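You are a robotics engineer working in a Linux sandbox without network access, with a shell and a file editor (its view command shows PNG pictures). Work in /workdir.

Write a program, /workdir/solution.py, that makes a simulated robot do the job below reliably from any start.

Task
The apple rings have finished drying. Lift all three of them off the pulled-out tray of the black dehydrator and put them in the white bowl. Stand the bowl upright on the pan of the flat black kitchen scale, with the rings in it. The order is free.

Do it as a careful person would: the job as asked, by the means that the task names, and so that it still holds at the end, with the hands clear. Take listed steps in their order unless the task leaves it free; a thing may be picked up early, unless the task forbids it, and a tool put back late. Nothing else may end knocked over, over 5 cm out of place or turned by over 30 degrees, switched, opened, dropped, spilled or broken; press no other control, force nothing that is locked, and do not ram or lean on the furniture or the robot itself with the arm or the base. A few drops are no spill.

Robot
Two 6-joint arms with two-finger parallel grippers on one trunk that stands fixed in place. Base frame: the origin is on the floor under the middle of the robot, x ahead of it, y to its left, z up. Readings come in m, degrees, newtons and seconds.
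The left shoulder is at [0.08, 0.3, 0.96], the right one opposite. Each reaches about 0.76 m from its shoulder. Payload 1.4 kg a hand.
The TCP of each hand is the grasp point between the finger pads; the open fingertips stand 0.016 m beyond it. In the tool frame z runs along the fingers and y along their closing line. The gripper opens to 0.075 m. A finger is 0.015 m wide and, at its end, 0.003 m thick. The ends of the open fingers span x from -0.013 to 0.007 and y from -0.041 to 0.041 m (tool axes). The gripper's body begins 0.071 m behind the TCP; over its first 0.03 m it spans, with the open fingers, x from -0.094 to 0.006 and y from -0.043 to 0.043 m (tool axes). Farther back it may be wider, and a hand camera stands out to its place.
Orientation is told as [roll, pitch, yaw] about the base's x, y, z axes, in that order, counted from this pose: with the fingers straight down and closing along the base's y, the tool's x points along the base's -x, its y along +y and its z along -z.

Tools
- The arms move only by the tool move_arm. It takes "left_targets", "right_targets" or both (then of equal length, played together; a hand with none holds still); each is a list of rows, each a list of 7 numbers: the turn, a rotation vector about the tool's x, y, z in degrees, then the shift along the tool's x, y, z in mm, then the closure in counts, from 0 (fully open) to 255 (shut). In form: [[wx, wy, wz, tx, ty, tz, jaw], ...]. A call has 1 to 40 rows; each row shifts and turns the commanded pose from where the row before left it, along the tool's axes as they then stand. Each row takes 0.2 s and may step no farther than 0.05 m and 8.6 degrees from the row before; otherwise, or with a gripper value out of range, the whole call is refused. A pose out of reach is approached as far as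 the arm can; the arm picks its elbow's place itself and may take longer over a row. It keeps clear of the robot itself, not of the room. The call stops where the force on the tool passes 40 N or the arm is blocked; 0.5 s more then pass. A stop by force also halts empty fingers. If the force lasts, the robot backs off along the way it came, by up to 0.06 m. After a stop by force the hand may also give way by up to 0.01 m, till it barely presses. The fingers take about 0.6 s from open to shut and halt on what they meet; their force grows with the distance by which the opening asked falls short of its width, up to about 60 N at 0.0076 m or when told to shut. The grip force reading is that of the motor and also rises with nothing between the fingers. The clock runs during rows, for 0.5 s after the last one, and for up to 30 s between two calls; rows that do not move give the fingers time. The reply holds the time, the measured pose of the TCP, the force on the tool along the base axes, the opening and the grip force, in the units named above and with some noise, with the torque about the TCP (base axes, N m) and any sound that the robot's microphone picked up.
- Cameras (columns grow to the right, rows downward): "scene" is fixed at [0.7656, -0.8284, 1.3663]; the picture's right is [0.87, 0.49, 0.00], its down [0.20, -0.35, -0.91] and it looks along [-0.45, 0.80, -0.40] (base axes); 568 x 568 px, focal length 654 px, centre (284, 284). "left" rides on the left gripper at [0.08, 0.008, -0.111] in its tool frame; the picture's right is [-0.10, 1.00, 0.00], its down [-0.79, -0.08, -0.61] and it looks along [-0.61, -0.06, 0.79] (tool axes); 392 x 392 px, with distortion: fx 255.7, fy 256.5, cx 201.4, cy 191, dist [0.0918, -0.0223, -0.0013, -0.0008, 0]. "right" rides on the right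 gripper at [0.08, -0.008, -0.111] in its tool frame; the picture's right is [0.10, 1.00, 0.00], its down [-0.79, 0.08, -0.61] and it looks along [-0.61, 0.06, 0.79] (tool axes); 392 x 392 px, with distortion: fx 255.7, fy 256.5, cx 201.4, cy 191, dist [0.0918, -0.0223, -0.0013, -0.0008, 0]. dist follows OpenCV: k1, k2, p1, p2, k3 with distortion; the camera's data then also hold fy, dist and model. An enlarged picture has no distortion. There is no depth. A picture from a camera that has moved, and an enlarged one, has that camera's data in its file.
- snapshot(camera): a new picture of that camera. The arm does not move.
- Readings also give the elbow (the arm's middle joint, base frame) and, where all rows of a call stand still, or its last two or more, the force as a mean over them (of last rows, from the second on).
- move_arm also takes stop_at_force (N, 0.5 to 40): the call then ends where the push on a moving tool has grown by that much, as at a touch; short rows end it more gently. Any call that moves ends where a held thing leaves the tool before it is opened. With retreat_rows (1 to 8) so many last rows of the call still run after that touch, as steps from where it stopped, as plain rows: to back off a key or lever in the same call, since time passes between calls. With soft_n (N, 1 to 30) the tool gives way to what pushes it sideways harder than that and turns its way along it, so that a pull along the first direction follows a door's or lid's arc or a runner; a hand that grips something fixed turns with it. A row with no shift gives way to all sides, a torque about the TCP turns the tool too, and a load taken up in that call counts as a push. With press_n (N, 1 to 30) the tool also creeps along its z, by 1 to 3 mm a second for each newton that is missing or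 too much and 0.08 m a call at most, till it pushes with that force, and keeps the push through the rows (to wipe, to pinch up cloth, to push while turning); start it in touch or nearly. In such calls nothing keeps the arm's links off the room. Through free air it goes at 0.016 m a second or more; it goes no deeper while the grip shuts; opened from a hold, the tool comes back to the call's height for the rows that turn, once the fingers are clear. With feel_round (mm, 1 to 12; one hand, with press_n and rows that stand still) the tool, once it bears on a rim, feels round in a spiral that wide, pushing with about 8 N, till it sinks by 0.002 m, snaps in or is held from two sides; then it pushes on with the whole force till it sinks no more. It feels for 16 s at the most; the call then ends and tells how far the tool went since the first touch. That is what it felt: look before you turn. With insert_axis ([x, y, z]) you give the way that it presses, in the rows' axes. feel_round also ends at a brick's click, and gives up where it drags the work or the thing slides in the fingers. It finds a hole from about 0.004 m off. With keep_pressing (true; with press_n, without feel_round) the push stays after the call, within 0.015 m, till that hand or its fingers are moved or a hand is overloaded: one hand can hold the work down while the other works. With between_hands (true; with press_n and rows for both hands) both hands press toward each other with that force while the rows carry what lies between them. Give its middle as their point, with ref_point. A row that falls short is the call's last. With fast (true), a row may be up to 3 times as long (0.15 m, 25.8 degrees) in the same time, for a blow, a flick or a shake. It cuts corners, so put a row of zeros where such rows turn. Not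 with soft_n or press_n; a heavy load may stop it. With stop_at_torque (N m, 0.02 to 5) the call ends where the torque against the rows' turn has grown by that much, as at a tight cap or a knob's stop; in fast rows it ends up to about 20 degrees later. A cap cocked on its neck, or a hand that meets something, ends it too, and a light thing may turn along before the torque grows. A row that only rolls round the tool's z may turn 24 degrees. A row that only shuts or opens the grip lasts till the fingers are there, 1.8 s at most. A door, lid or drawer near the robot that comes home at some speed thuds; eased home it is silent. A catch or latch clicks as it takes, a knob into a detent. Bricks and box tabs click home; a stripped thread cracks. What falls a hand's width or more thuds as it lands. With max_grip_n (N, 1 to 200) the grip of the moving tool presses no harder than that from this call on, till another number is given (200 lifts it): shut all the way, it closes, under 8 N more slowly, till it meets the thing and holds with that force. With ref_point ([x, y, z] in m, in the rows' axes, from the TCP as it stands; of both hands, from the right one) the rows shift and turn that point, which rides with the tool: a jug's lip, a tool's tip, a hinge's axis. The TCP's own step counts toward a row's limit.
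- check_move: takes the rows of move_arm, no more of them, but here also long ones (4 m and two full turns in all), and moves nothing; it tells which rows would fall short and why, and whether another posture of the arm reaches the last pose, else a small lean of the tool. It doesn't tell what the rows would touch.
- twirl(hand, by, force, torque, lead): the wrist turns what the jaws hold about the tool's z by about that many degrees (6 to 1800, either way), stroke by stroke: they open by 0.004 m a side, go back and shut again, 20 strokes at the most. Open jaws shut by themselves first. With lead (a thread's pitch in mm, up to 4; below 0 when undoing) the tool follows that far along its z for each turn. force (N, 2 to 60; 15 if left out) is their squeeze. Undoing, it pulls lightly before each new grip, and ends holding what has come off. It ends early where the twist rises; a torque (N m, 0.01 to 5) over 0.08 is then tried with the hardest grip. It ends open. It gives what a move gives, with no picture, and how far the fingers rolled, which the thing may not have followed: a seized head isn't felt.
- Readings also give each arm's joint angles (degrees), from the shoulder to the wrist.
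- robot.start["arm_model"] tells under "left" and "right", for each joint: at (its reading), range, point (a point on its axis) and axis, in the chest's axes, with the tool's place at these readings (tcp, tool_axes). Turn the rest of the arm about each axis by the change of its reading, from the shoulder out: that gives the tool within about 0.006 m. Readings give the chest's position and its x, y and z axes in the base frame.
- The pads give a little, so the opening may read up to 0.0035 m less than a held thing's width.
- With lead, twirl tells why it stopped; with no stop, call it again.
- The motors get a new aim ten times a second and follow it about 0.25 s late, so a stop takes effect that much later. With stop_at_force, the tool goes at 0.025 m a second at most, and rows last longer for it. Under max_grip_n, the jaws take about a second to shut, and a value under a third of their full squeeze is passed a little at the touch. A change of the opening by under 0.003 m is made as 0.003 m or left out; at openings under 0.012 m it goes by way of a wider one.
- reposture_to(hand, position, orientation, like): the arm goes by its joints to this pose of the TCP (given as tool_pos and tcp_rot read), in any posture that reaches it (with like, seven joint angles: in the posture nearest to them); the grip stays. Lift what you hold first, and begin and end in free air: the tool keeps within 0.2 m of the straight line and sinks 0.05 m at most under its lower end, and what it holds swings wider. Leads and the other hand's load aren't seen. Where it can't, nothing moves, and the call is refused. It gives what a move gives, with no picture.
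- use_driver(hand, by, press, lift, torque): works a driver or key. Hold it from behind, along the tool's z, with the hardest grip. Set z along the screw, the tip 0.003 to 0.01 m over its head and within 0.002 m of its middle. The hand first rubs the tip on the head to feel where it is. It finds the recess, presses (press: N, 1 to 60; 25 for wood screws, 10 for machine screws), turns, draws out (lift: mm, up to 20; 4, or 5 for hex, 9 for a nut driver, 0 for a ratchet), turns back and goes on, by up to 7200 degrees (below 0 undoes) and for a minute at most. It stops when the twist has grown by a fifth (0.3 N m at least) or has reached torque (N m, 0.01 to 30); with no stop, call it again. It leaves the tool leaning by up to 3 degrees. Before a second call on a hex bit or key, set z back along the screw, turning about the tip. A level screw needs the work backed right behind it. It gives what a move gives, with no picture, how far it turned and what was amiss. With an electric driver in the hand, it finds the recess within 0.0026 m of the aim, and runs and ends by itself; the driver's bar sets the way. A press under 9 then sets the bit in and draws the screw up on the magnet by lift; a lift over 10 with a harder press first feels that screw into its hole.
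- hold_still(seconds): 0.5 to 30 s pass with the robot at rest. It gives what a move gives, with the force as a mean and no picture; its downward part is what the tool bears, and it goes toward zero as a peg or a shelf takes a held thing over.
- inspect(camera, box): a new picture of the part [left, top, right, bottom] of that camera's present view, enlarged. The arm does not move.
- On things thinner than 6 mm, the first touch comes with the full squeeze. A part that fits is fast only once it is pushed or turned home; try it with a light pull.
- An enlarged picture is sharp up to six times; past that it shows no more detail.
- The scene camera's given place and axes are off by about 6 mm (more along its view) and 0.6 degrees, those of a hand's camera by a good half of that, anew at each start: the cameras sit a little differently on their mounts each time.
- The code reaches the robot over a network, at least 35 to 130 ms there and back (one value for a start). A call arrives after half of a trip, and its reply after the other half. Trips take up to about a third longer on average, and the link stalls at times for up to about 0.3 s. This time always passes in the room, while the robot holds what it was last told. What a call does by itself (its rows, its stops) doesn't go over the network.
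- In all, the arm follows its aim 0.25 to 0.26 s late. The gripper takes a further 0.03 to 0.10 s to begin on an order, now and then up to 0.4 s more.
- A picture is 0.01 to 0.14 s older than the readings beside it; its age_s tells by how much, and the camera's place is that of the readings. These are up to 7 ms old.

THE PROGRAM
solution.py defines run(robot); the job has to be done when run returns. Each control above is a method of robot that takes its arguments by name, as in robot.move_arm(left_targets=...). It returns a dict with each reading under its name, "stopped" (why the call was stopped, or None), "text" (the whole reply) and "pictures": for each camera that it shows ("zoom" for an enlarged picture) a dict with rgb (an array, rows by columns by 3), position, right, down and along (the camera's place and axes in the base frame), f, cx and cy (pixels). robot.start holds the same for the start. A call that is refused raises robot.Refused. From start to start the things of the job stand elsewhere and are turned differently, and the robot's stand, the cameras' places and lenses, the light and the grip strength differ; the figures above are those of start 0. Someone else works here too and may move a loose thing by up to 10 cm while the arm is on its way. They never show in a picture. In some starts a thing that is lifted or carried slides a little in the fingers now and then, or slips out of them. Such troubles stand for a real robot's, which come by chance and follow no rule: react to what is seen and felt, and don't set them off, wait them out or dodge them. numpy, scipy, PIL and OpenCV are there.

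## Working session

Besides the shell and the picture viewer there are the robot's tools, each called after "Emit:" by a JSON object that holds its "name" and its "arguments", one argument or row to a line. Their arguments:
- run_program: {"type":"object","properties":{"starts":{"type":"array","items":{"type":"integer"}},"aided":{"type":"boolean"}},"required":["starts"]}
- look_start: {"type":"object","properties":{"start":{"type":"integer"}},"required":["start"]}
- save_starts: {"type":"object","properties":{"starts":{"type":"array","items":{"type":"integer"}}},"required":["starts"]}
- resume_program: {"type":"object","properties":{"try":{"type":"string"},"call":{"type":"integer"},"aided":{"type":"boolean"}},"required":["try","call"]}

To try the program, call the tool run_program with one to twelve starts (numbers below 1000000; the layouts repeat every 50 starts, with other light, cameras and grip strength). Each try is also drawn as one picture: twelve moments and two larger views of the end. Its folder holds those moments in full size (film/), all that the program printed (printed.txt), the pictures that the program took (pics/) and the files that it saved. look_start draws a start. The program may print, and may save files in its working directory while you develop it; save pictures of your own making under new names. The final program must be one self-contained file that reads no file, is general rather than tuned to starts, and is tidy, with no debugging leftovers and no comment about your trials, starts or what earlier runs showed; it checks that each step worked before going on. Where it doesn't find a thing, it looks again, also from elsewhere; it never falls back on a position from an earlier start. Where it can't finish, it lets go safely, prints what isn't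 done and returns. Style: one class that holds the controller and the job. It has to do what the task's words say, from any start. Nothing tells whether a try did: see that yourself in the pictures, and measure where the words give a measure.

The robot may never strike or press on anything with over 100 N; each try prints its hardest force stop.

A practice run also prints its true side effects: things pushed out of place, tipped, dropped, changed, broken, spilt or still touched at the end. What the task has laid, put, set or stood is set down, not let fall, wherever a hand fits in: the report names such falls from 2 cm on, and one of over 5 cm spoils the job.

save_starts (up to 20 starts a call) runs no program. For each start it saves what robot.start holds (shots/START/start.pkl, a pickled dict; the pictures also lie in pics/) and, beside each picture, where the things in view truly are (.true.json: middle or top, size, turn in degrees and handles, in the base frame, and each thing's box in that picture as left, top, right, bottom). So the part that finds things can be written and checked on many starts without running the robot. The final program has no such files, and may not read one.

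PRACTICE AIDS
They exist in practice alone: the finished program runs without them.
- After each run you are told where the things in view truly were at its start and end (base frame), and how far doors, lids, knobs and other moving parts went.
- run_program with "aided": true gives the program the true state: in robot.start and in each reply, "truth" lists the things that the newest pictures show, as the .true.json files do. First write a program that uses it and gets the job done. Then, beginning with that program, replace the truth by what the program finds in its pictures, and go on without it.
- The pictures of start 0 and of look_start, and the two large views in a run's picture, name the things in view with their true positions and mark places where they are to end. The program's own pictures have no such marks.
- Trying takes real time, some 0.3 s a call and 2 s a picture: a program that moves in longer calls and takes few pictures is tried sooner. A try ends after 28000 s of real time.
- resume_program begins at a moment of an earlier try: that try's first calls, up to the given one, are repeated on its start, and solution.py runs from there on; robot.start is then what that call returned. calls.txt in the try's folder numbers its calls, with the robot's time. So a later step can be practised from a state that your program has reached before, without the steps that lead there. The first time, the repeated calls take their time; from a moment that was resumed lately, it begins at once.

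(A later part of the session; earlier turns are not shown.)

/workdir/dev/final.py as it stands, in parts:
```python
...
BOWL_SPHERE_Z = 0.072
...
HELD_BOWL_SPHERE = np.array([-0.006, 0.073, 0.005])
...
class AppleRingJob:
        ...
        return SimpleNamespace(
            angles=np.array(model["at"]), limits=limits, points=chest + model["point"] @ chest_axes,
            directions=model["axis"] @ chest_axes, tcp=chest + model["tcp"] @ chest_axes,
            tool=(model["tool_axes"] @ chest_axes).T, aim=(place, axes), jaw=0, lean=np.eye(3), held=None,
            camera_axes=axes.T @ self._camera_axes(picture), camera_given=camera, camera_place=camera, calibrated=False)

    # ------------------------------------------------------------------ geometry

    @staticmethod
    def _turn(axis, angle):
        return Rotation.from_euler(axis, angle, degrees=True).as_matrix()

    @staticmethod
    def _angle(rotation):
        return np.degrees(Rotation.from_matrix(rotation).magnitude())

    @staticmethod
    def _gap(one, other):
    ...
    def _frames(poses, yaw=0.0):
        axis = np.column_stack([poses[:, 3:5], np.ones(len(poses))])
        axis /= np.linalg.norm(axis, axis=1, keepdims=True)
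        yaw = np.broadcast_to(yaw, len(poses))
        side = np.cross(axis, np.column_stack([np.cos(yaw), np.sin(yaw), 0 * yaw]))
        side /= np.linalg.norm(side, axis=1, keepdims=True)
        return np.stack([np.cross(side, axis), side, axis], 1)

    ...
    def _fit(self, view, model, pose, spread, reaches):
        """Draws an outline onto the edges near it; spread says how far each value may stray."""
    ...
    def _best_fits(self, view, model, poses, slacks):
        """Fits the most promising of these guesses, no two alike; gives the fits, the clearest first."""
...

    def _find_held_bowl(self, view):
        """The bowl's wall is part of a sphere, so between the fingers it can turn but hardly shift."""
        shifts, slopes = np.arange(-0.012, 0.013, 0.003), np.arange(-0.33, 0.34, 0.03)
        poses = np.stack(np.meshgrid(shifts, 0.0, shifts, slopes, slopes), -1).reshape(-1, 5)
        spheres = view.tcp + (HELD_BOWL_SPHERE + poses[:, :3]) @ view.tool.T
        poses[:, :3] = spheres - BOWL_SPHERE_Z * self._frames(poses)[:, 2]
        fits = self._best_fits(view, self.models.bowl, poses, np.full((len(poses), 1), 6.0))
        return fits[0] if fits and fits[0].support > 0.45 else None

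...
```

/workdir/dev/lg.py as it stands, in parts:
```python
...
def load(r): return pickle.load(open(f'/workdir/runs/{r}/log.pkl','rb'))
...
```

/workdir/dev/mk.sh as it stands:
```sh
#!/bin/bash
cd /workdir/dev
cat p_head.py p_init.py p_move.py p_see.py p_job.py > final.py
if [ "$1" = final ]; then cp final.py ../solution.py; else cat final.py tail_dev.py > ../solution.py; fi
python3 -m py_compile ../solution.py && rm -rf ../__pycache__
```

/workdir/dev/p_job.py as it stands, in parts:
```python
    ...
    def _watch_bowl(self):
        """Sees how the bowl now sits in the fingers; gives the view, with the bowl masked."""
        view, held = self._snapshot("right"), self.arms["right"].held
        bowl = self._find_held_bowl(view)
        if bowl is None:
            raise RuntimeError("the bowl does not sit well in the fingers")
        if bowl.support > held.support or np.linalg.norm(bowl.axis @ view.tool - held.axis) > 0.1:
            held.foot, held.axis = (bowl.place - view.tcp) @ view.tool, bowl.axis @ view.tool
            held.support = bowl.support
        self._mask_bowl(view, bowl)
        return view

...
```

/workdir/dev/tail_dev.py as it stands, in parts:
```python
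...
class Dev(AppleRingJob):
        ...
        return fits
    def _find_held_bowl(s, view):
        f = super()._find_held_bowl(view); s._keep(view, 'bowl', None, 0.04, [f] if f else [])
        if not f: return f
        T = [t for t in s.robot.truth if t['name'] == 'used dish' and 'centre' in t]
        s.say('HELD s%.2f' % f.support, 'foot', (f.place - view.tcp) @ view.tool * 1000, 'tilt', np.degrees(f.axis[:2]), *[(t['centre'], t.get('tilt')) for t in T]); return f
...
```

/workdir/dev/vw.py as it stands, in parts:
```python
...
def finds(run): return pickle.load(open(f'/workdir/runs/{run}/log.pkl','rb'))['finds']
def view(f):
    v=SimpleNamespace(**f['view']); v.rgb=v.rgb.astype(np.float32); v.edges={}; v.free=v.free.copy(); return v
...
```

```bash
cd /workdir/dev; cat > hb2.py <<'E'
import pickle,numpy as np
np.set_printoptions(precision=0,suppress=True,linewidth=200)
R=pickle.load(open('hb.pkl','rb'))
S=np.array([r['fits'][0]['sph'] for r in R if r['fits'] and r['fits'][0]['s']>0.6])*1000
print('sphere',np.percentile(S,[1,10,50,90,99],axis=0))
def d(x,r): return 's%.2f sh%.2f hit%.2f e%s sph%s t%.0f'%(x['s'],x['shown'],x['hit'],(x['mid']-r['c'])*1000,x['sph']*1000,x['tilt'])
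E=np.array([r['fits'][0]['mid']-r['c'] for r in R if r['fits'] and r['fits'][0]['s']>0.6])*1000; m=np.median(E,0); print(m,E.std(0))
for r in R:
    x=r['fits'][0] if r['fits'] else None
    bad=x is None or x['s']<0.47 or abs(x['tilt']-r['tilt'])>5 or np.linalg.norm((x['mid']-r['c'])*1000-m)>13
    if bad:
        print(r['run'],r['n'],'T%d'%r['tilt'],'|',d(x,r) if x else None,'| again',(d(r['again'],r),'prev s%.2f'%r['prev']['s'],'moved %.0f'%(np.linalg.norm(r['c']-r['prevc'])*1000)) if r['again'] else None)
E
python3 hb2.py
```

```text
sphere [[-9. 70. -4.]
 [-8. 72. -1.]
 [-6. 73.  3.]
 [-4. 74.  6.]
 [-1. 74. 22.]]
[ 3.  3. -2.] [5. 2. 4.]
022_start119 30 T5 | s0.44 sh0.30 hit0.88 e[ 4. 11.  1.] sph[ 1. 71. -7.] t17 | again ('s0.46 sh0.33 hit0.82 e[5. 3. 3.] sph[ 1. 71. -6.] t5', 'prev s0.50', 'moved 2')
022_start206 163 T4 | s0.41 sh0.34 hit0.71 e[-7. 12. 13.] sph[-0. 73.  8.] t12 | again ('s0.14 sh0.31 hit0.27 e[-8.  2. -0.] sph[-2. 70. -5.] t1', 'prev s0.55', 'moved 3')
022_start223 121 T3 | s0.44 sh0.31 hit0.86 e[ -9.  14. -10.] sph[ 1. 71. -6.] t16 | again ('s0.35 sh0.35 hit0.61 e[-10.   4.  -9.] sph[ 0. 71. -5.] t1', 'prev s0.52', 'moved 13')
022_start223 147 T1 | s0.69 sh0.45 hit0.91 e[  3.   8. -15.] sph[-7. 73.  2.] t0 | again ('s0.66 sh0.44 hit0.89 e[  3.   7. -15.] sph[-7. 73.  2.] t1', 'prev s0.71', 'moved 2')
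022_start223 150 T1 | s0.56 sh0.45 hit0.74 e[ -6.   7. -12.] sph[-7. 73.  3.] t4 | again ('s0.48 sh0.44 hit0.67 e[ -8.   6. -13.] sph[-7. 73.  2.] t1', 'prev s0.71', 'moved 9')
022_start230 116 T10 | s0.46 sh0.40 hit0.69 e[-10.   5.   8.] sph[-3. 72.  6.] t15 | again None
022_start230 119 T6 | s0.47 sh0.38 hit0.75 e[-4. 13. -1.] sph[-2. 70. 25.] t12 | again ('s0.18 sh0.31 hit0.36 e[ -7.  12. -20.] sph[-3. 72.  6.] t7', 'prev s0.46', 'moved 30')
023_start228 140 T2 | s0.45 sh0.34 hit0.79 e[-4. 11.  4.] sph[ 0. 72.  6.] t10 | again ('s0.15 sh0.43 hit0.21 e[-7.  0. -4.] sph[-5. 74.  0.] t10', 'prev s0.65', 'moved 16')
024_start129 155 T4 | s0.46 sh0.40 hit0.69 e[ 8.  4. -1.] sph[-1. 72. -3.] t11 | again ('s0.28 sh0.35 hit0.49 e[ 2. -1. -1.] sph[-3. 71. -3.] t2', 'prev s0.52', 'moved 6')
024_start254 29 T5 | s0.70 sh0.44 hit0.95 e[ -7.   7. -10.] sph[-4. 73. -0.] t5 | again None
024_start254 32 T1 | s0.62 sh0.44 hit0.84 e[-7.  9. -9.] sph[-4. 73. -0.] t1 | again ('s0.60 sh0.44 hit0.83 e[-8.  8. -9.] sph[-4. 73. -0.] t1', 'prev s0.70', 'moved 1')
024_start254 147 T4 | s0.65 sh0.47 hit0.83 e[-15.   8.  -9.] sph[-5. 74.  6.] t3 | again ('s0.53 sh0.46 hit0.69 e[-15.   8. -10.] sph[-4. 73.  4.] t2', 'prev s0.69', 'moved 12')
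025_start129 124 T1 | s0.49 sh0.40 hit0.74 e[ 6.  4. -5.] sph[-7. 73. -1.] t8 | again ('s0.50 sh0.40 hit0.75 e[ 3.  1. -5.] sph[-7. 73. -0.] t1', 'prev s0.63', 'moved 5')
025_start264 190 T3 | s0.49 sh0.35 hit0.83 e[14. -3. -7.] sph[-2. 71. -9.] t6 | again ('s0.41 sh0.44 hit0.55 e[ 8. -5.  1.] sph[-6. 72.  0.] t1', 'prev s0.68', 'moved 7')
026_start269 31 T11 | s0.45 sh0.32 hit0.84 e[1. 6. 3.] sph[ 1. 71. -4.] t17 | again None
026_start269 33 T6 | s0.45 sh0.33 hit0.80 e[-4.  7. 11.] sph[-1. 72.  4.] t11 | again ('s0.37 sh0.29 hit0.78 e[-2.  6.  3.] sph[ 1. 71. -4.] t10', 'prev s0.45', 'moved 2')
026_start269 60 T5 | s0.45 sh0.35 hit0.77 e[-1.  8.  9.] sph[-1. 72.  3.] t12 | again ('s0.23 sh0.38 hit0.37 e[0. 1. 4.] sph[-3. 71. -2.] t3', 'prev s0.64', 'moved 1')
026_start270 122 T2 | s0.63 sh0.44 hit0.85 e[-10.   7.   0.] sph[-5. 74.  3.] t1 | again ('s0.62 sh0.45 hit0.82 e[-10.   7.  -0.] sph[-5. 74.  3.] t1', 'prev s0.62', 'moved 3')
026_start273 33 T8 | s0.61 sh0.43 hit0.86 e[ -3.   6. -14.] sph[-4. 72. -3.] t8 | again None
026_start273 173 T6 | s0.63 sh0.44 hit0.85 e[  4.   8. -15.] sph[-4. 73. -0.] t7 | again None
026_start273 180 T1 | s0.60 sh0.45 hit0.80 e[ -7.   7. -13.] sph[-4. 73. -2.] t6 | again ('s0.53 sh0.46 hit0.69 e[-11.   6. -12.] sph[-4. 73. -0.] t1', 'prev s0.63', 'moved 14')
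026_start275 146 T2 | s0.52 sh0.39 hit0.81 e[-3.  6. -5.] sph[-2. 72. -2.] t8 | again ('s0.50 sh0.42 hit0.72 e[-7.  4. -4.] sph[-2. 72. -0.] t2', 'prev s0.61', 'moved 3')
026_start276 106 T19 | s0.36 sh0.56 hit0.39 e[ 14.   7. -11.] sph[ 3. 69. 18.] t15 | again ('s0.13 sh0.51 hit0.15 e[  3.  20. -22.] sph[-5. 73.  4.] t1', 'prev s0.69', 'moved 26')
026_start278 62 T1 | s0.42 sh0.35 hit0.71 e[1. 9. 2.] sph[ 0. 72.  3.] t9 | again ('s0.47 sh0.34 hit0.83 e[ 2.  2. -6.] sph[ 1. 71. -4.] t1', 'prev s0.53', 'moved 3')
027_start275 120 T1 | s0.55 sh0.43 hit0.77 e[-5.  7. -5.] sph[-4. 73. -1.] t6 | again ('s0.50 sh0.44 hit0.69 e[-8.  4. -2.] sph[-5. 73.  1.] t1', 'prev s0.61', 'moved 5')
027_start282 36 T9 | s0.47 sh0.40 hit0.71 e[ 4.  2. -1.] sph[-2. 71. -6.] t12 | again None
027_start282 167 T1 | s0.50 sh0.44 hit0.70 e[-7.  1.  6.] sph[-10.  72.   3.] t5 | again ('s0.50 sh0.43 hit0.71 e[2. 1. 0.] sph[-4. 72. -4.] t1', 'prev s0.55', 'moved 2')
027_start283 194 T9 | s0.44 sh0.40 hit0.66 e[-6.  5. 16.] sph[-7. 74. 14.] t8 | again ('s0.38 sh0.39 hit0.58 e[-2. -2. -1.] sph[-3. 72. -3.] t1', 'prev s0.49', 'moved 4')
027_start283 257 T7 | s0.48 sh0.37 hit0.78 e[ 3. 14. 10.] sph[-6. 72. 20.] t15 | again ('s0.03 sh0.30 hit0.06 e[  6.   6. -13.] sph[-3. 72. -4.] t3', 'prev s0.50', 'moved 15')
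027_start283 315 T8 | s0.48 sh0.31 hit0.91 e[4. 8. 5.] sph[-3. 73. -2.] t23 | again None
027_start283 331 T5 | s0.48 sh0.36 hit0.79 e[ 9. 11.  3.] sph[-3. 70. 21.] t13 | again ('s0.37 sh0.40 hit0.56 e[10.  2. -4.] sph[-2. 69. 16.] t0', 'prev s0.48', 'moved 10')
027_start288 177 T3 | s0.53 sh0.39 hit0.82 e[ 6.  3. -5.] sph[-1. 71. -7.] t9 | again ('s0.44 sh0.39 hit0.67 e[ 2.  1. -3.] sph[-1. 71. -5.] t4', 'prev s0.58', 'moved 3')
029_start303 130 T11 | s0.41 sh0.28 hit0.89 e[6. 2. 3.] sph[ 2. 70. -6.] t17 | again ('s0.21 sh0.42 hit0.30 e[ 2. -4. 10.] sph[-6. 74.  2.] t1', 'prev s0.71', 'moved 11')
029_start304 28 T5 | s0.62 sh0.44 hit0.83 e[ -7.   8. -10.] sph[-5. 74.  3.] t6 | again None
029_start304 31 T2 | s0.56 sh0.44 hit0.76 e[ -7.   8. -10.] sph[-5. 74.  3.] t1 | again ('s0.55 sh0.44 hit0.74 e[ -7.   8. -10.] sph[-5. 74.  3.] t1', 'prev s0.62', 'moved 0')
029_start304 33 T1 | s0.58 sh0.46 hit0.75 e[ -6.   9. -11.] sph[-5. 74.  3.] t2 | again ('s0.54 sh0.46 hit0.70 e[ -5.  10. -11.] sph[-5. 74.  3.] t1', 'prev s0.62', 'moved 2')
029_start304 208 T6 | s0.54 sh0.45 hit0.72 e[-7.  8. -9.] sph[-7. 74.  4.] t6 | again None
029_start304 212 T2 | s0.56 sh0.46 hit0.73 e[ -6.   9. -11.] sph[-7. 73.  3.] t1 | again ('s0.53 sh0.45 hit0.70 e[ -6.   8. -10.] sph[-7. 73.  3.] t1', 'prev s0.54', 'moved 1')
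029_start304 215 T1 | s0.66 sh0.46 hit0.86 e[-17.   8.  -8.] sph[-7. 73.  3.] t1 | again ('s0.67 sh0.46 hit0.86 e[-16.   9.  -8.] sph[-7. 73.  3.] t0', 'prev s0.56', 'moved 11')
034_start314 30 T1 | s0.66 sh0.48 hit0.82 e[17.  1. -6.] sph[-6. 73.  3.] t3 | again ('s0.58 sh0.45 hit0.77 e[15.  1. -4.] sph[-6. 73.  4.] t1', 'prev s0.64', 'moved 4')
034_start316 111 T1 | s0.55 sh0.43 hit0.78 e[ 5.  6. -6.] sph[-3. 72. -3.] t8 | again ('s0.52 sh0.42 hit0.75 e[ 1.  3. -6.] sph[-3. 72. -3.] t1', 'prev s0.57', 'moved 5')
034_start317 163 T6 | s0.46 sh0.38 hit0.73 e[-7.  5. 13.] sph[-4. 72.  8.] t13 | again ('s0.53 sh0.39 hit0.82 e[ 1. -1. -1.] sph[ 0. 71. -7.] t6', 'prev s0.58', 'moved 1')
034_start319 25 T13 | s0.42 sh0.33 hit0.75 e[ 1.  7. 11.] sph[ 0. 72.  2.] t22 | again None
```

```bash
cd /workdir/dev; python3 - <<'E'
import pickle,numpy as np
R=pickle.load(open('hb.pkl','rb'))
for margin in (None,0.0,0.05,0.1):
    errs=[];rej=0
    for r in R:
        if not r['again']: continue
        x=r['fits'][0] if r['fits'] else None; a=r['again']
        if margin is not None and a['s']>max(0.45,(x['s'] if x else 0)-margin): x=a
        if x is None or x['s']<=0.45: rej+=1; continue
        errs.append(abs(x['tilt']-r['tilt']))
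    e=np.array(errs); print(margin,len(e),'rejected',rej,'mean %.2f'%e.mean(),'>3:',(e>3).sum(),'>5:',(e>5).sum())
E
python3 - <<'E'
s=open('p_see.py').read()
old=s[s.index('    def _find_held_bowl(self'):s.index('    @staticmethod\n    def _beside')]
new='''    def _find_held_bowl(self, view, held):
        """The bowl's wall is part of a sphere, so between the fingers it can turn but hardly shift.

        Much of it is out of view, so the way it sat before is preferred while that fits about as well as any other.
        """
        shifts, slopes = np.arange(-0.012, 0.013, 0.003), np.arange(-0.33, 0.34, 0.03)
        poses = np.stack(np.meshgrid(shifts, 0.0, shifts, slopes, slopes), -1).reshape(-1, 5)
        spheres = view.tcp + (HELD_BOWL_SPHERE + poses[:, :3]) @ view.tool.T
        poses[:, :3] = spheres - BOWL_SPHERE_Z * self._frames(poses)[:, 2]
        fits = self._best_fits(view, self.models.bowl, poses, np.full((len(poses), 1), 6.0))
        if held.axis is not None:
            foot, axis = view.tcp + view.tool @ held.foot, view.tool @ held.axis
            spread = [0.002, 0.002, 0.002, 0.02, 0.02]
            fits.insert(0, self._fit(view, self.models.bowl, np.r_[foot, axis[:2] / axis[2]], spread, (3, 2, 2)))
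        enough = max([0.45] + [fit.support - 0.05 for fit in fits])
        return next((fit for fit in fits if fit.support > enough), None)

'''
open('p_see.py','w').write(s.replace(old,new))
s=open('p_job.py').read(); assert 'self._find_held_bowl(view)' in s
open('p_job.py','w').write(s.replace('self._find_held_bowl(view)','self._find_held_bowl(view, held)'))
s=open('tail_dev.py').read()
open('tail_dev.py','w').write(s.replace('def _find_held_bowl(s, view):','def _find_held_bowl(s, view, held):').replace('super()._find_held_bowl(view)','super()._find_held_bowl(view, held)'))
E
./mk.sh; awk 'length>120' final.py; python3 - <<'E'
import sys; sys.path.insert(0,'/workdir/dev')
from vw import *
held=SimpleNamespace(foot=None,axis=None,support=0)
for f in finds('034_start317'):
    if f['n'] in (155,160,163) and f['model']=='bowl' and f['near'] is None:
        v=view(f); b=J._find_held_bowl(v,held)
        if b.support>held.support: held.foot,held.axis,held.support=(b.place-v.tcp)@v.tool,b.axis@v.tool,b.support
        print(f['n'],round(b.support,2),(b.place-v.tcp)@v.tool*1000,np.degrees(b.axis[:2]))
E
```

```text
None 298 rejected 8 mean 1.01 >3: 27 >5: 13
0.0 300 rejected 6 mean 0.94 >3: 24 >5: 11
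0.05 300 rejected 6 mean 0.88 >3: 17 >5: 8
0.1 300 rejected 6 mean 0.81 >3: 12 >5: 7
155 0.56 [ 0.8 62.4 64. ] [-9.1 -6.4]
160 0.57 [ 0.6 62.4 64.3] [-3.7 -2.1]
163 0.53 [ 0.4 62.4 64.4] [-5.8 -1.9]
```

```bash
cd /workdir/dev; sed -i 's/fit.support - 0.05 for fit in fits/fit.support - 0.1 for fit in fits/' p_see.py; ./mk.sh final; mkdir -p bak7; cp p_*.py tail_dev.py bak7/; cmp final.py ../solution.py && echo same; wc -l ../solution.py; awk 'length>120' ../solution.py; grep -n -i 'truth\|open(\|pickle\|trial\|start [0-9]\|debug\|TODO' ../solution.py; python3 -m pyflakes ../solution.py 2>&1 | head; md5sum ../solution.py
```

```text
same
1168 ../solution.py
python3.13: No module named pyflakes
de62d7c759984f781a83e4e599cfe641  ../solution.py
```

Emit:
{"name": "run_program", "arguments": {
  "starts": [320,321,322,323,324,325],
  "aided": true
}}

```text
start 320: the program ran to its end; ended at 195 s after 146 calls; force stops 0; side effects: none; picture: runs/035_start320/film.png
truly, at the start (base frame, m): apple ring middle [0.54, 0.245, 0.931], turned -90.0 degrees; apple ring middle [0.54, 0.35, 0.931], turned -90.0 degrees; apple ring middle [0.525, 0.16, 0.931], turned -90.0 degrees; used dish middle [0.541, -0.041, 0.944], turned -5.0 degrees; kitchen scale middle [0.53, -0.23, 0.919], turned -90.0 degrees; bottom drying tray middle [0.657, 0.25, 0.931], turned -180.0 degrees; top left unit drawer middle [0.608, 0.48, 0.781], slid to 0.0 (shut 0.0, open 0.475); right middle cupboard door middle [0.409, -0.445, 0.511], turned to 0.0 degrees (shut 0.0, open 108.0); second left unit drawer middle [0.608, 0.48, 0.637], slid to -0.0 (shut 0.0, open 0.475)
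truly, at the end (base frame, m): apple ring middle [0.554, -0.234, 0.939], turned -134.0 degrees; used dish top [0.553, -0.233, 0.936], turned -29.0 degrees; apple ring middle [0.556, -0.239, 0.951], turned -131.0 degrees; apple ring middle [0.555, -0.238, 0.945], turned -131.0 degrees; used dish middle [0.553, -0.233, 0.962], turned -29.0 degrees; kitchen scale pan top [0.548, -0.23, 0.928], turned -90.0 degrees; kitchen scale tare button middle [0.444, -0.285, 0.929], slid to -0.0 (shut 0.0, open 0.002); kitchen scale middle [0.53, -0.23, 0.919], turned -90.0 degrees; bottom drying tray middle [0.657, 0.25, 0.931], turned -180.0 degrees; dehydrator door middle [0.697, 0.25, 1.243], turned to 192.0 degrees (shut 0.0, open 192.0)
truly, parts that move: top left unit drawer slides from 0 (shut) to 475 (open) mm: 0 at the start, 0 to 0 on the way, 0 at the end; right middle cupboard door turns from 0 (shut) to 108 (open) degrees: 0 at the start, 0 to 0 on the way, 0 at the end; second left unit drawer slides from 0 (shut) to 475 (open) mm: -0 at the start, -0 to -0 on the way, -0 at the end; dehydrator door turns from 0 (shut) to 192 (open) degrees: 192 at the start, 192 to 192 on the way, 192 at the end; kitchen scale tare button slides from 0 (shut) to 2 (open) mm: -0 at the start, -0 to -0 on the way, -0 at the end

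start 321: the program ran to its end; ended at 179 s after 130 calls; force stops 0; side effects: none; picture: runs/035_start321/film.png
truly, at the start (base frame, m): apple ring middle [0.49, 0.145, 0.931], turned -90.0 degrees; apple ring middle [0.49, 0.25, 0.931], turned -90.0 degrees; apple ring middle [0.475, 0.06, 0.931], turned -90.0 degrees; used dish middle [0.429, -0.149, 0.944], turned 94.0 degrees; kitchen scale pan top [0.498, -0.33, 0.928], turned -90.0 degrees; kitchen scale tare button middle [0.394, -0.385, 0.929], slid to -0.0 (shut 0.0, open 0.002); kitchen scale middle [0.48, -0.33, 0.919], turned -90.0 degrees; bottom drying tray middle [0.607, 0.15, 0.931], turned -180.0 degrees; top left unit drawer middle [0.558, 0.38, 0.781], slid to 0.0 (shut 0.0, open 0.475); cutting board middle [0.63, 0.525, 0.917], turned -87.0 degrees; dehydrator door middle [0.647, 0.15, 1.243], turned to 192.0 degrees (shut 0.0, open 192.0)
truly, at the end (base frame, m): apple ring middle [0.506, -0.353, 0.95], turned -161.0 degrees; apple ring middle [0.508, -0.328, 0.952], turned -137.0 degrees; used dish middle [0.505, -0.334, 0.962], turned 64.0 degrees; kitchen scale tare button middle [0.394, -0.385, 0.929], slid to -0.0 (shut 0.0, open 0.002); kitchen scale middle [0.48, -0.33, 0.919], turned -90.0 degrees; bottom drying tray middle [0.607, 0.15, 0.931], turned -180.0 degrees; cutting board middle [0.63, 0.525, 0.917], turned -87.0 degrees; dehydrator door middle [0.647, 0.15, 1.243], turned to 192.0 degrees (shut 0.0, open 192.0)
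truly, parts that move: kitchen scale tare button slides from 0 (shut) to 2 (open) mm: -0 at the start, -0 to -0 on the way, -0 at the end; top left unit drawer slides from 0 (shut) to 475 (open) mm: 0 at the start, 0 to 0 on the way, 0 at the end; dehydrator door turns from 0 (shut) to 192 (open) degrees: 192 at the start, 192 to 192 on the way, 192 at the end

start 322: the program ran to its end; ended at 229 s after 160 calls; force stops 0; side effects: none; picture: runs/035_start322/film.png
truly, at the start (base frame, m): apple ring middle [0.54, 0.145, 0.931], turned -90.0 degrees; apple ring middle [0.54, 0.25, 0.931], turned -90.0 degrees; apple ring middle [0.525, 0.06, 0.931], turned -90.0 degrees; used dish middle [0.571, -0.145, 0.944], turned -3.0 degrees; kitchen scale pan top [0.548, -0.33, 0.928], turned -90.0 degrees; kitchen scale tare button middle [0.444, -0.385, 0.929], slid to -0.0 (shut 0.0, open 0.002); kitchen scale middle [0.53, -0.33, 0.919], turned -90.0 degrees; top left unit drawer middle [0.608, 0.38, 0.781], slid to 0.0 (shut 0.0, open 0.475); bottom drying tray middle [0.657, 0.15, 0.931], turned -180.0 degrees; second left unit drawer middle [0.608, 0.38, 0.637], slid to -0.0 (shut 0.0, open 0.475); cutting board middle [0.68, 0.525, 0.917], turned -87.0 degrees; left middle cupboard door middle [0.409, -0.095, 0.511], turned to 0.0 degrees (shut 0.0, open 108.0)
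truly, at the end (base frame, m): used dish top [0.56, -0.331, 0.936], turned -33.0 degrees; apple ring middle [0.562, -0.337, 0.951], turned -152.0 degrees; apple ring middle [0.563, -0.336, 0.945], turned -151.0 degrees; used dish middle [0.56, -0.331, 0.962], turned -33.0 degrees; kitchen scale tare button middle [0.444, -0.385, 0.929], slid to -0.0 (shut 0.0, open 0.002); kitchen scale middle [0.53, -0.33, 0.919], turned -90.0 degrees; bottom drying tray middle [0.657, 0.15, 0.931], turned -180.0 degrees
truly, parts that move: kitchen scale tare button slides from 0 (shut) to 2 (open) mm: -0 at the start, -0 to -0 on the way, -0 at the end; top left unit drawer slides from 0 (shut) to 475 (open) mm: 0 at the start, 0 to 0 on the way, 0 at the end; second left unit drawer slides from 0 (shut) to 475 (open) mm: -0 at the start, -0 to -0 on the way, -0 at the end; left middle cupboard door turns from 0 (shut) to 108 (open) degrees: 0 at the start, 0 to 0 on the way, 0 at the end; dehydrator door turns from 0 (shut) to 192 (open) degrees: 192 at the start, 192 to 192 on the way, 192 at the end

start 323: the program ran to its end; ended at 227 s after 166 calls; force stops 0; side effects: none; picture: runs/035_start323/film.png
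truly, at the start (base frame, m): apple ring middle [0.49, 0.145, 0.931], turned -90.0 degrees; apple ring middle [0.49, 0.25, 0.931], turned -90.0 degrees; apple ring middle [0.475, 0.06, 0.931], turned -90.0 degrees; used dish middle [0.453, -0.151, 0.944], turned -89.0 degrees; kitchen scale pan top [0.498, -0.33, 0.928], turned -90.0 degrees; kitchen scale tare button middle [0.394, -0.385, 0.929], slid to -0.0 (shut 0.0, open 0.002); kitchen scale middle [0.48, -0.33, 0.919], turned -90.0 degrees; bottom drying tray middle [0.607, 0.15, 0.931], turned -180.0 degrees; top left unit drawer middle [0.558, 0.38, 0.781], slid to 0.0 (shut 0.0, open 0.475); cutting board middle [0.63, 0.525, 0.917], turned -87.0 degrees; dehydrator door middle [0.647, 0.15, 1.243], turned to 192.0 degrees (shut 0.0, open 192.0)
truly, at the end (base frame, m): apple ring middle [0.512, -0.338, 0.951], turned -165.0 degrees; used dish middle [0.509, -0.331, 0.962], turned -121.0 degrees; kitchen scale tare button middle [0.394, -0.385, 0.929], slid to -0.0 (shut 0.0, open 0.002); kitchen scale middle [0.48, -0.33, 0.919], turned -90.0 degrees; bottom drying tray middle [0.607, 0.15, 0.931], turned -180.0 degrees; dehydrator door middle [0.647, 0.15, 1.243], turned to 192.0 degrees (shut 0.0, open 192.0)
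truly, parts that move: kitchen scale tare button slides from 0 (shut) to 2 (open) mm: -0 at the start, -0 to -0 on the way, -0 at the end; top left unit drawer slides from 0 (shut) to 475 (open) mm: 0 at the start, 0 to 0 on the way, 0 at the end; dehydrator door turns from 0 (shut) to 192 (open) degrees: 192 at the start, 192 to 192 on the way, 192 at the end; left middle cupboard door turns from 0 (shut) to 108 (open) degrees: 0 at the start, 0 to 0 on the way, 0 at the end; second left unit drawer slides from 0 (shut) to 475 (open) mm: -0 at the start, -0 to -0 on the way, -0 at the end

start 324: the program ran to its end; ended at 387 s after 213 calls; force stops 0; side effects: apple ring was dropped, not set down; apple ring was let fall 7 cm into its place; picture: runs/035_start324/film.png
truly, at the start (base frame, m): apple ring middle [0.49, 0.145, 0.931], turned -90.0 degrees; apple ring middle [0.49, 0.25, 0.931], turned -90.0 degrees; apple ring middle [0.475, 0.06, 0.931], turned -90.0 degrees; used dish middle [0.448, -0.147, 0.944], turned 83.0 degrees; kitchen scale pan top [0.498, -0.33, 0.928], turned -90.0 degrees; kitchen scale tare button middle [0.394, -0.385, 0.929], slid to -0.0 (shut 0.0, open 0.002); kitchen scale middle [0.48, -0.33, 0.919], turned -90.0 degrees; bottom drying tray middle [0.607, 0.15, 0.931], turned -180.0 degrees; top left unit drawer middle [0.558, 0.38, 0.781], slid to 0.0 (shut 0.0, open 0.475); cutting board middle [0.63, 0.525, 0.917], turned -87.0 degrees; dehydrator door middle [0.647, 0.15, 1.243], turned to 192.0 degrees (shut 0.0, open 192.0)
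truly, at the end (base frame, m): apple ring middle [0.529, -0.325, 0.951], turned -163.0 degrees; apple ring middle [0.507, -0.339, 0.952], turned -147.0 degrees; used dish middle [0.509, -0.329, 0.962], turned 54.0 degrees; kitchen scale tare button middle [0.394, -0.385, 0.929], slid to -0.0 (shut 0.0, open 0.002); kitchen scale middle [0.48, -0.33, 0.919], turned -90.0 degrees; bottom drying tray middle [0.607, 0.15, 0.931], turned -180.0 degrees; cutting board middle [0.63, 0.525, 0.917], turned -87.0 degrees; dehydrator door middle [0.647, 0.15, 1.243], turned to 192.0 degrees (shut 0.0, open 192.0)
truly, parts that move: kitchen scale tare button slides from 0 (shut) to 2 (open) mm: -0 at the start, -0 to -0 on the way, -0 at the end; top left unit drawer slides from 0 (shut) to 475 (open) mm: 0 at the start, 0 to 0 on the way, 0 at the end; dehydrator door turns from 0 (shut) to 192 (open) degrees: 192 at the start, 192 to 192 on the way, 192 at the end
Trying again, as the left arm stopped: stopped in row 2 (left hand): the held thing left the tool; the commanded pose is now the measured one.
Trying again, as the left arm stopped: stopped in row 9 (left hand): the held thing left the tool; the commanded pose is now the measured one.
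Not sure: no ring lies about, but only 2 were seen to go into the bowl.

start 325: the program ran to its end; ended at 203 s after 148 calls; force stops 0; side effects: none; picture: runs/035_start325/film.png
truly, at the start (base frame, m): apple ring middle [0.59, 0.195, 0.931], turned -90.0 degrees; apple ring middle [0.59, 0.3, 0.931], turned -90.0 degrees; apple ring middle [0.575, 0.11, 0.931], turned -90.0 degrees; used dish middle [0.487, -0.104, 0.944], turned -1.0 degrees; kitchen scale pan top [0.598, -0.28, 0.928], turned -90.0 degrees; kitchen scale tare button middle [0.494, -0.335, 0.929], slid to -0.0 (shut 0.0, open 0.002); kitchen scale middle [0.58, -0.28, 0.919], turned -90.0 degrees; top left unit drawer middle [0.658, 0.43, 0.781], slid to 0.0 (shut 0.0, open 0.475); bottom drying tray middle [0.707, 0.2, 0.931], turned -180.0 degrees; right middle cupboard door middle [0.459, -0.495, 0.511], turned to 0.0 degrees (shut 0.0, open 108.0)
truly, at the end (base frame, m): apple ring middle [0.611, -0.284, 0.951], turned -112.0 degrees; used dish middle [0.601, -0.284, 0.962], turned -25.0 degrees; kitchen scale tare button middle [0.494, -0.336, 0.929], slid to -0.0 (shut 0.0, open 0.002); kitchen scale middle [0.58, -0.281, 0.919], turned -90.0 degrees; bottom drying tray middle [0.708, 0.2, 0.931], turned -180.0 degrees
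truly, parts that move: kitchen scale tare button slides from 0 (shut) to 2 (open) mm: -0 at the start, -0 to -0 on the way, -0 at the end; top left unit drawer slides from 0 (shut) to 475 (open) mm: 0 at the start, 0 to 0 on the way, 0 at the end; right middle cupboard door turns from 0 (shut) to 108 (open) degrees: 0 at the start, 0 to 0 on the way, 0 at the end; dehydrator door turns from 0 (shut) to 192 (open) degrees: 192 at the start, 192 to 192 on the way, 192 at the end; left middle cupboard door turns from 0 (shut) to 108 (open) degrees: 0 at the start, 0 to 0 on the way, 0 at the end; second left unit drawer slides from 0 (shut) to 475 (open) mm: -0 at the start, -0 to -0 on the way, -0 at the end
```

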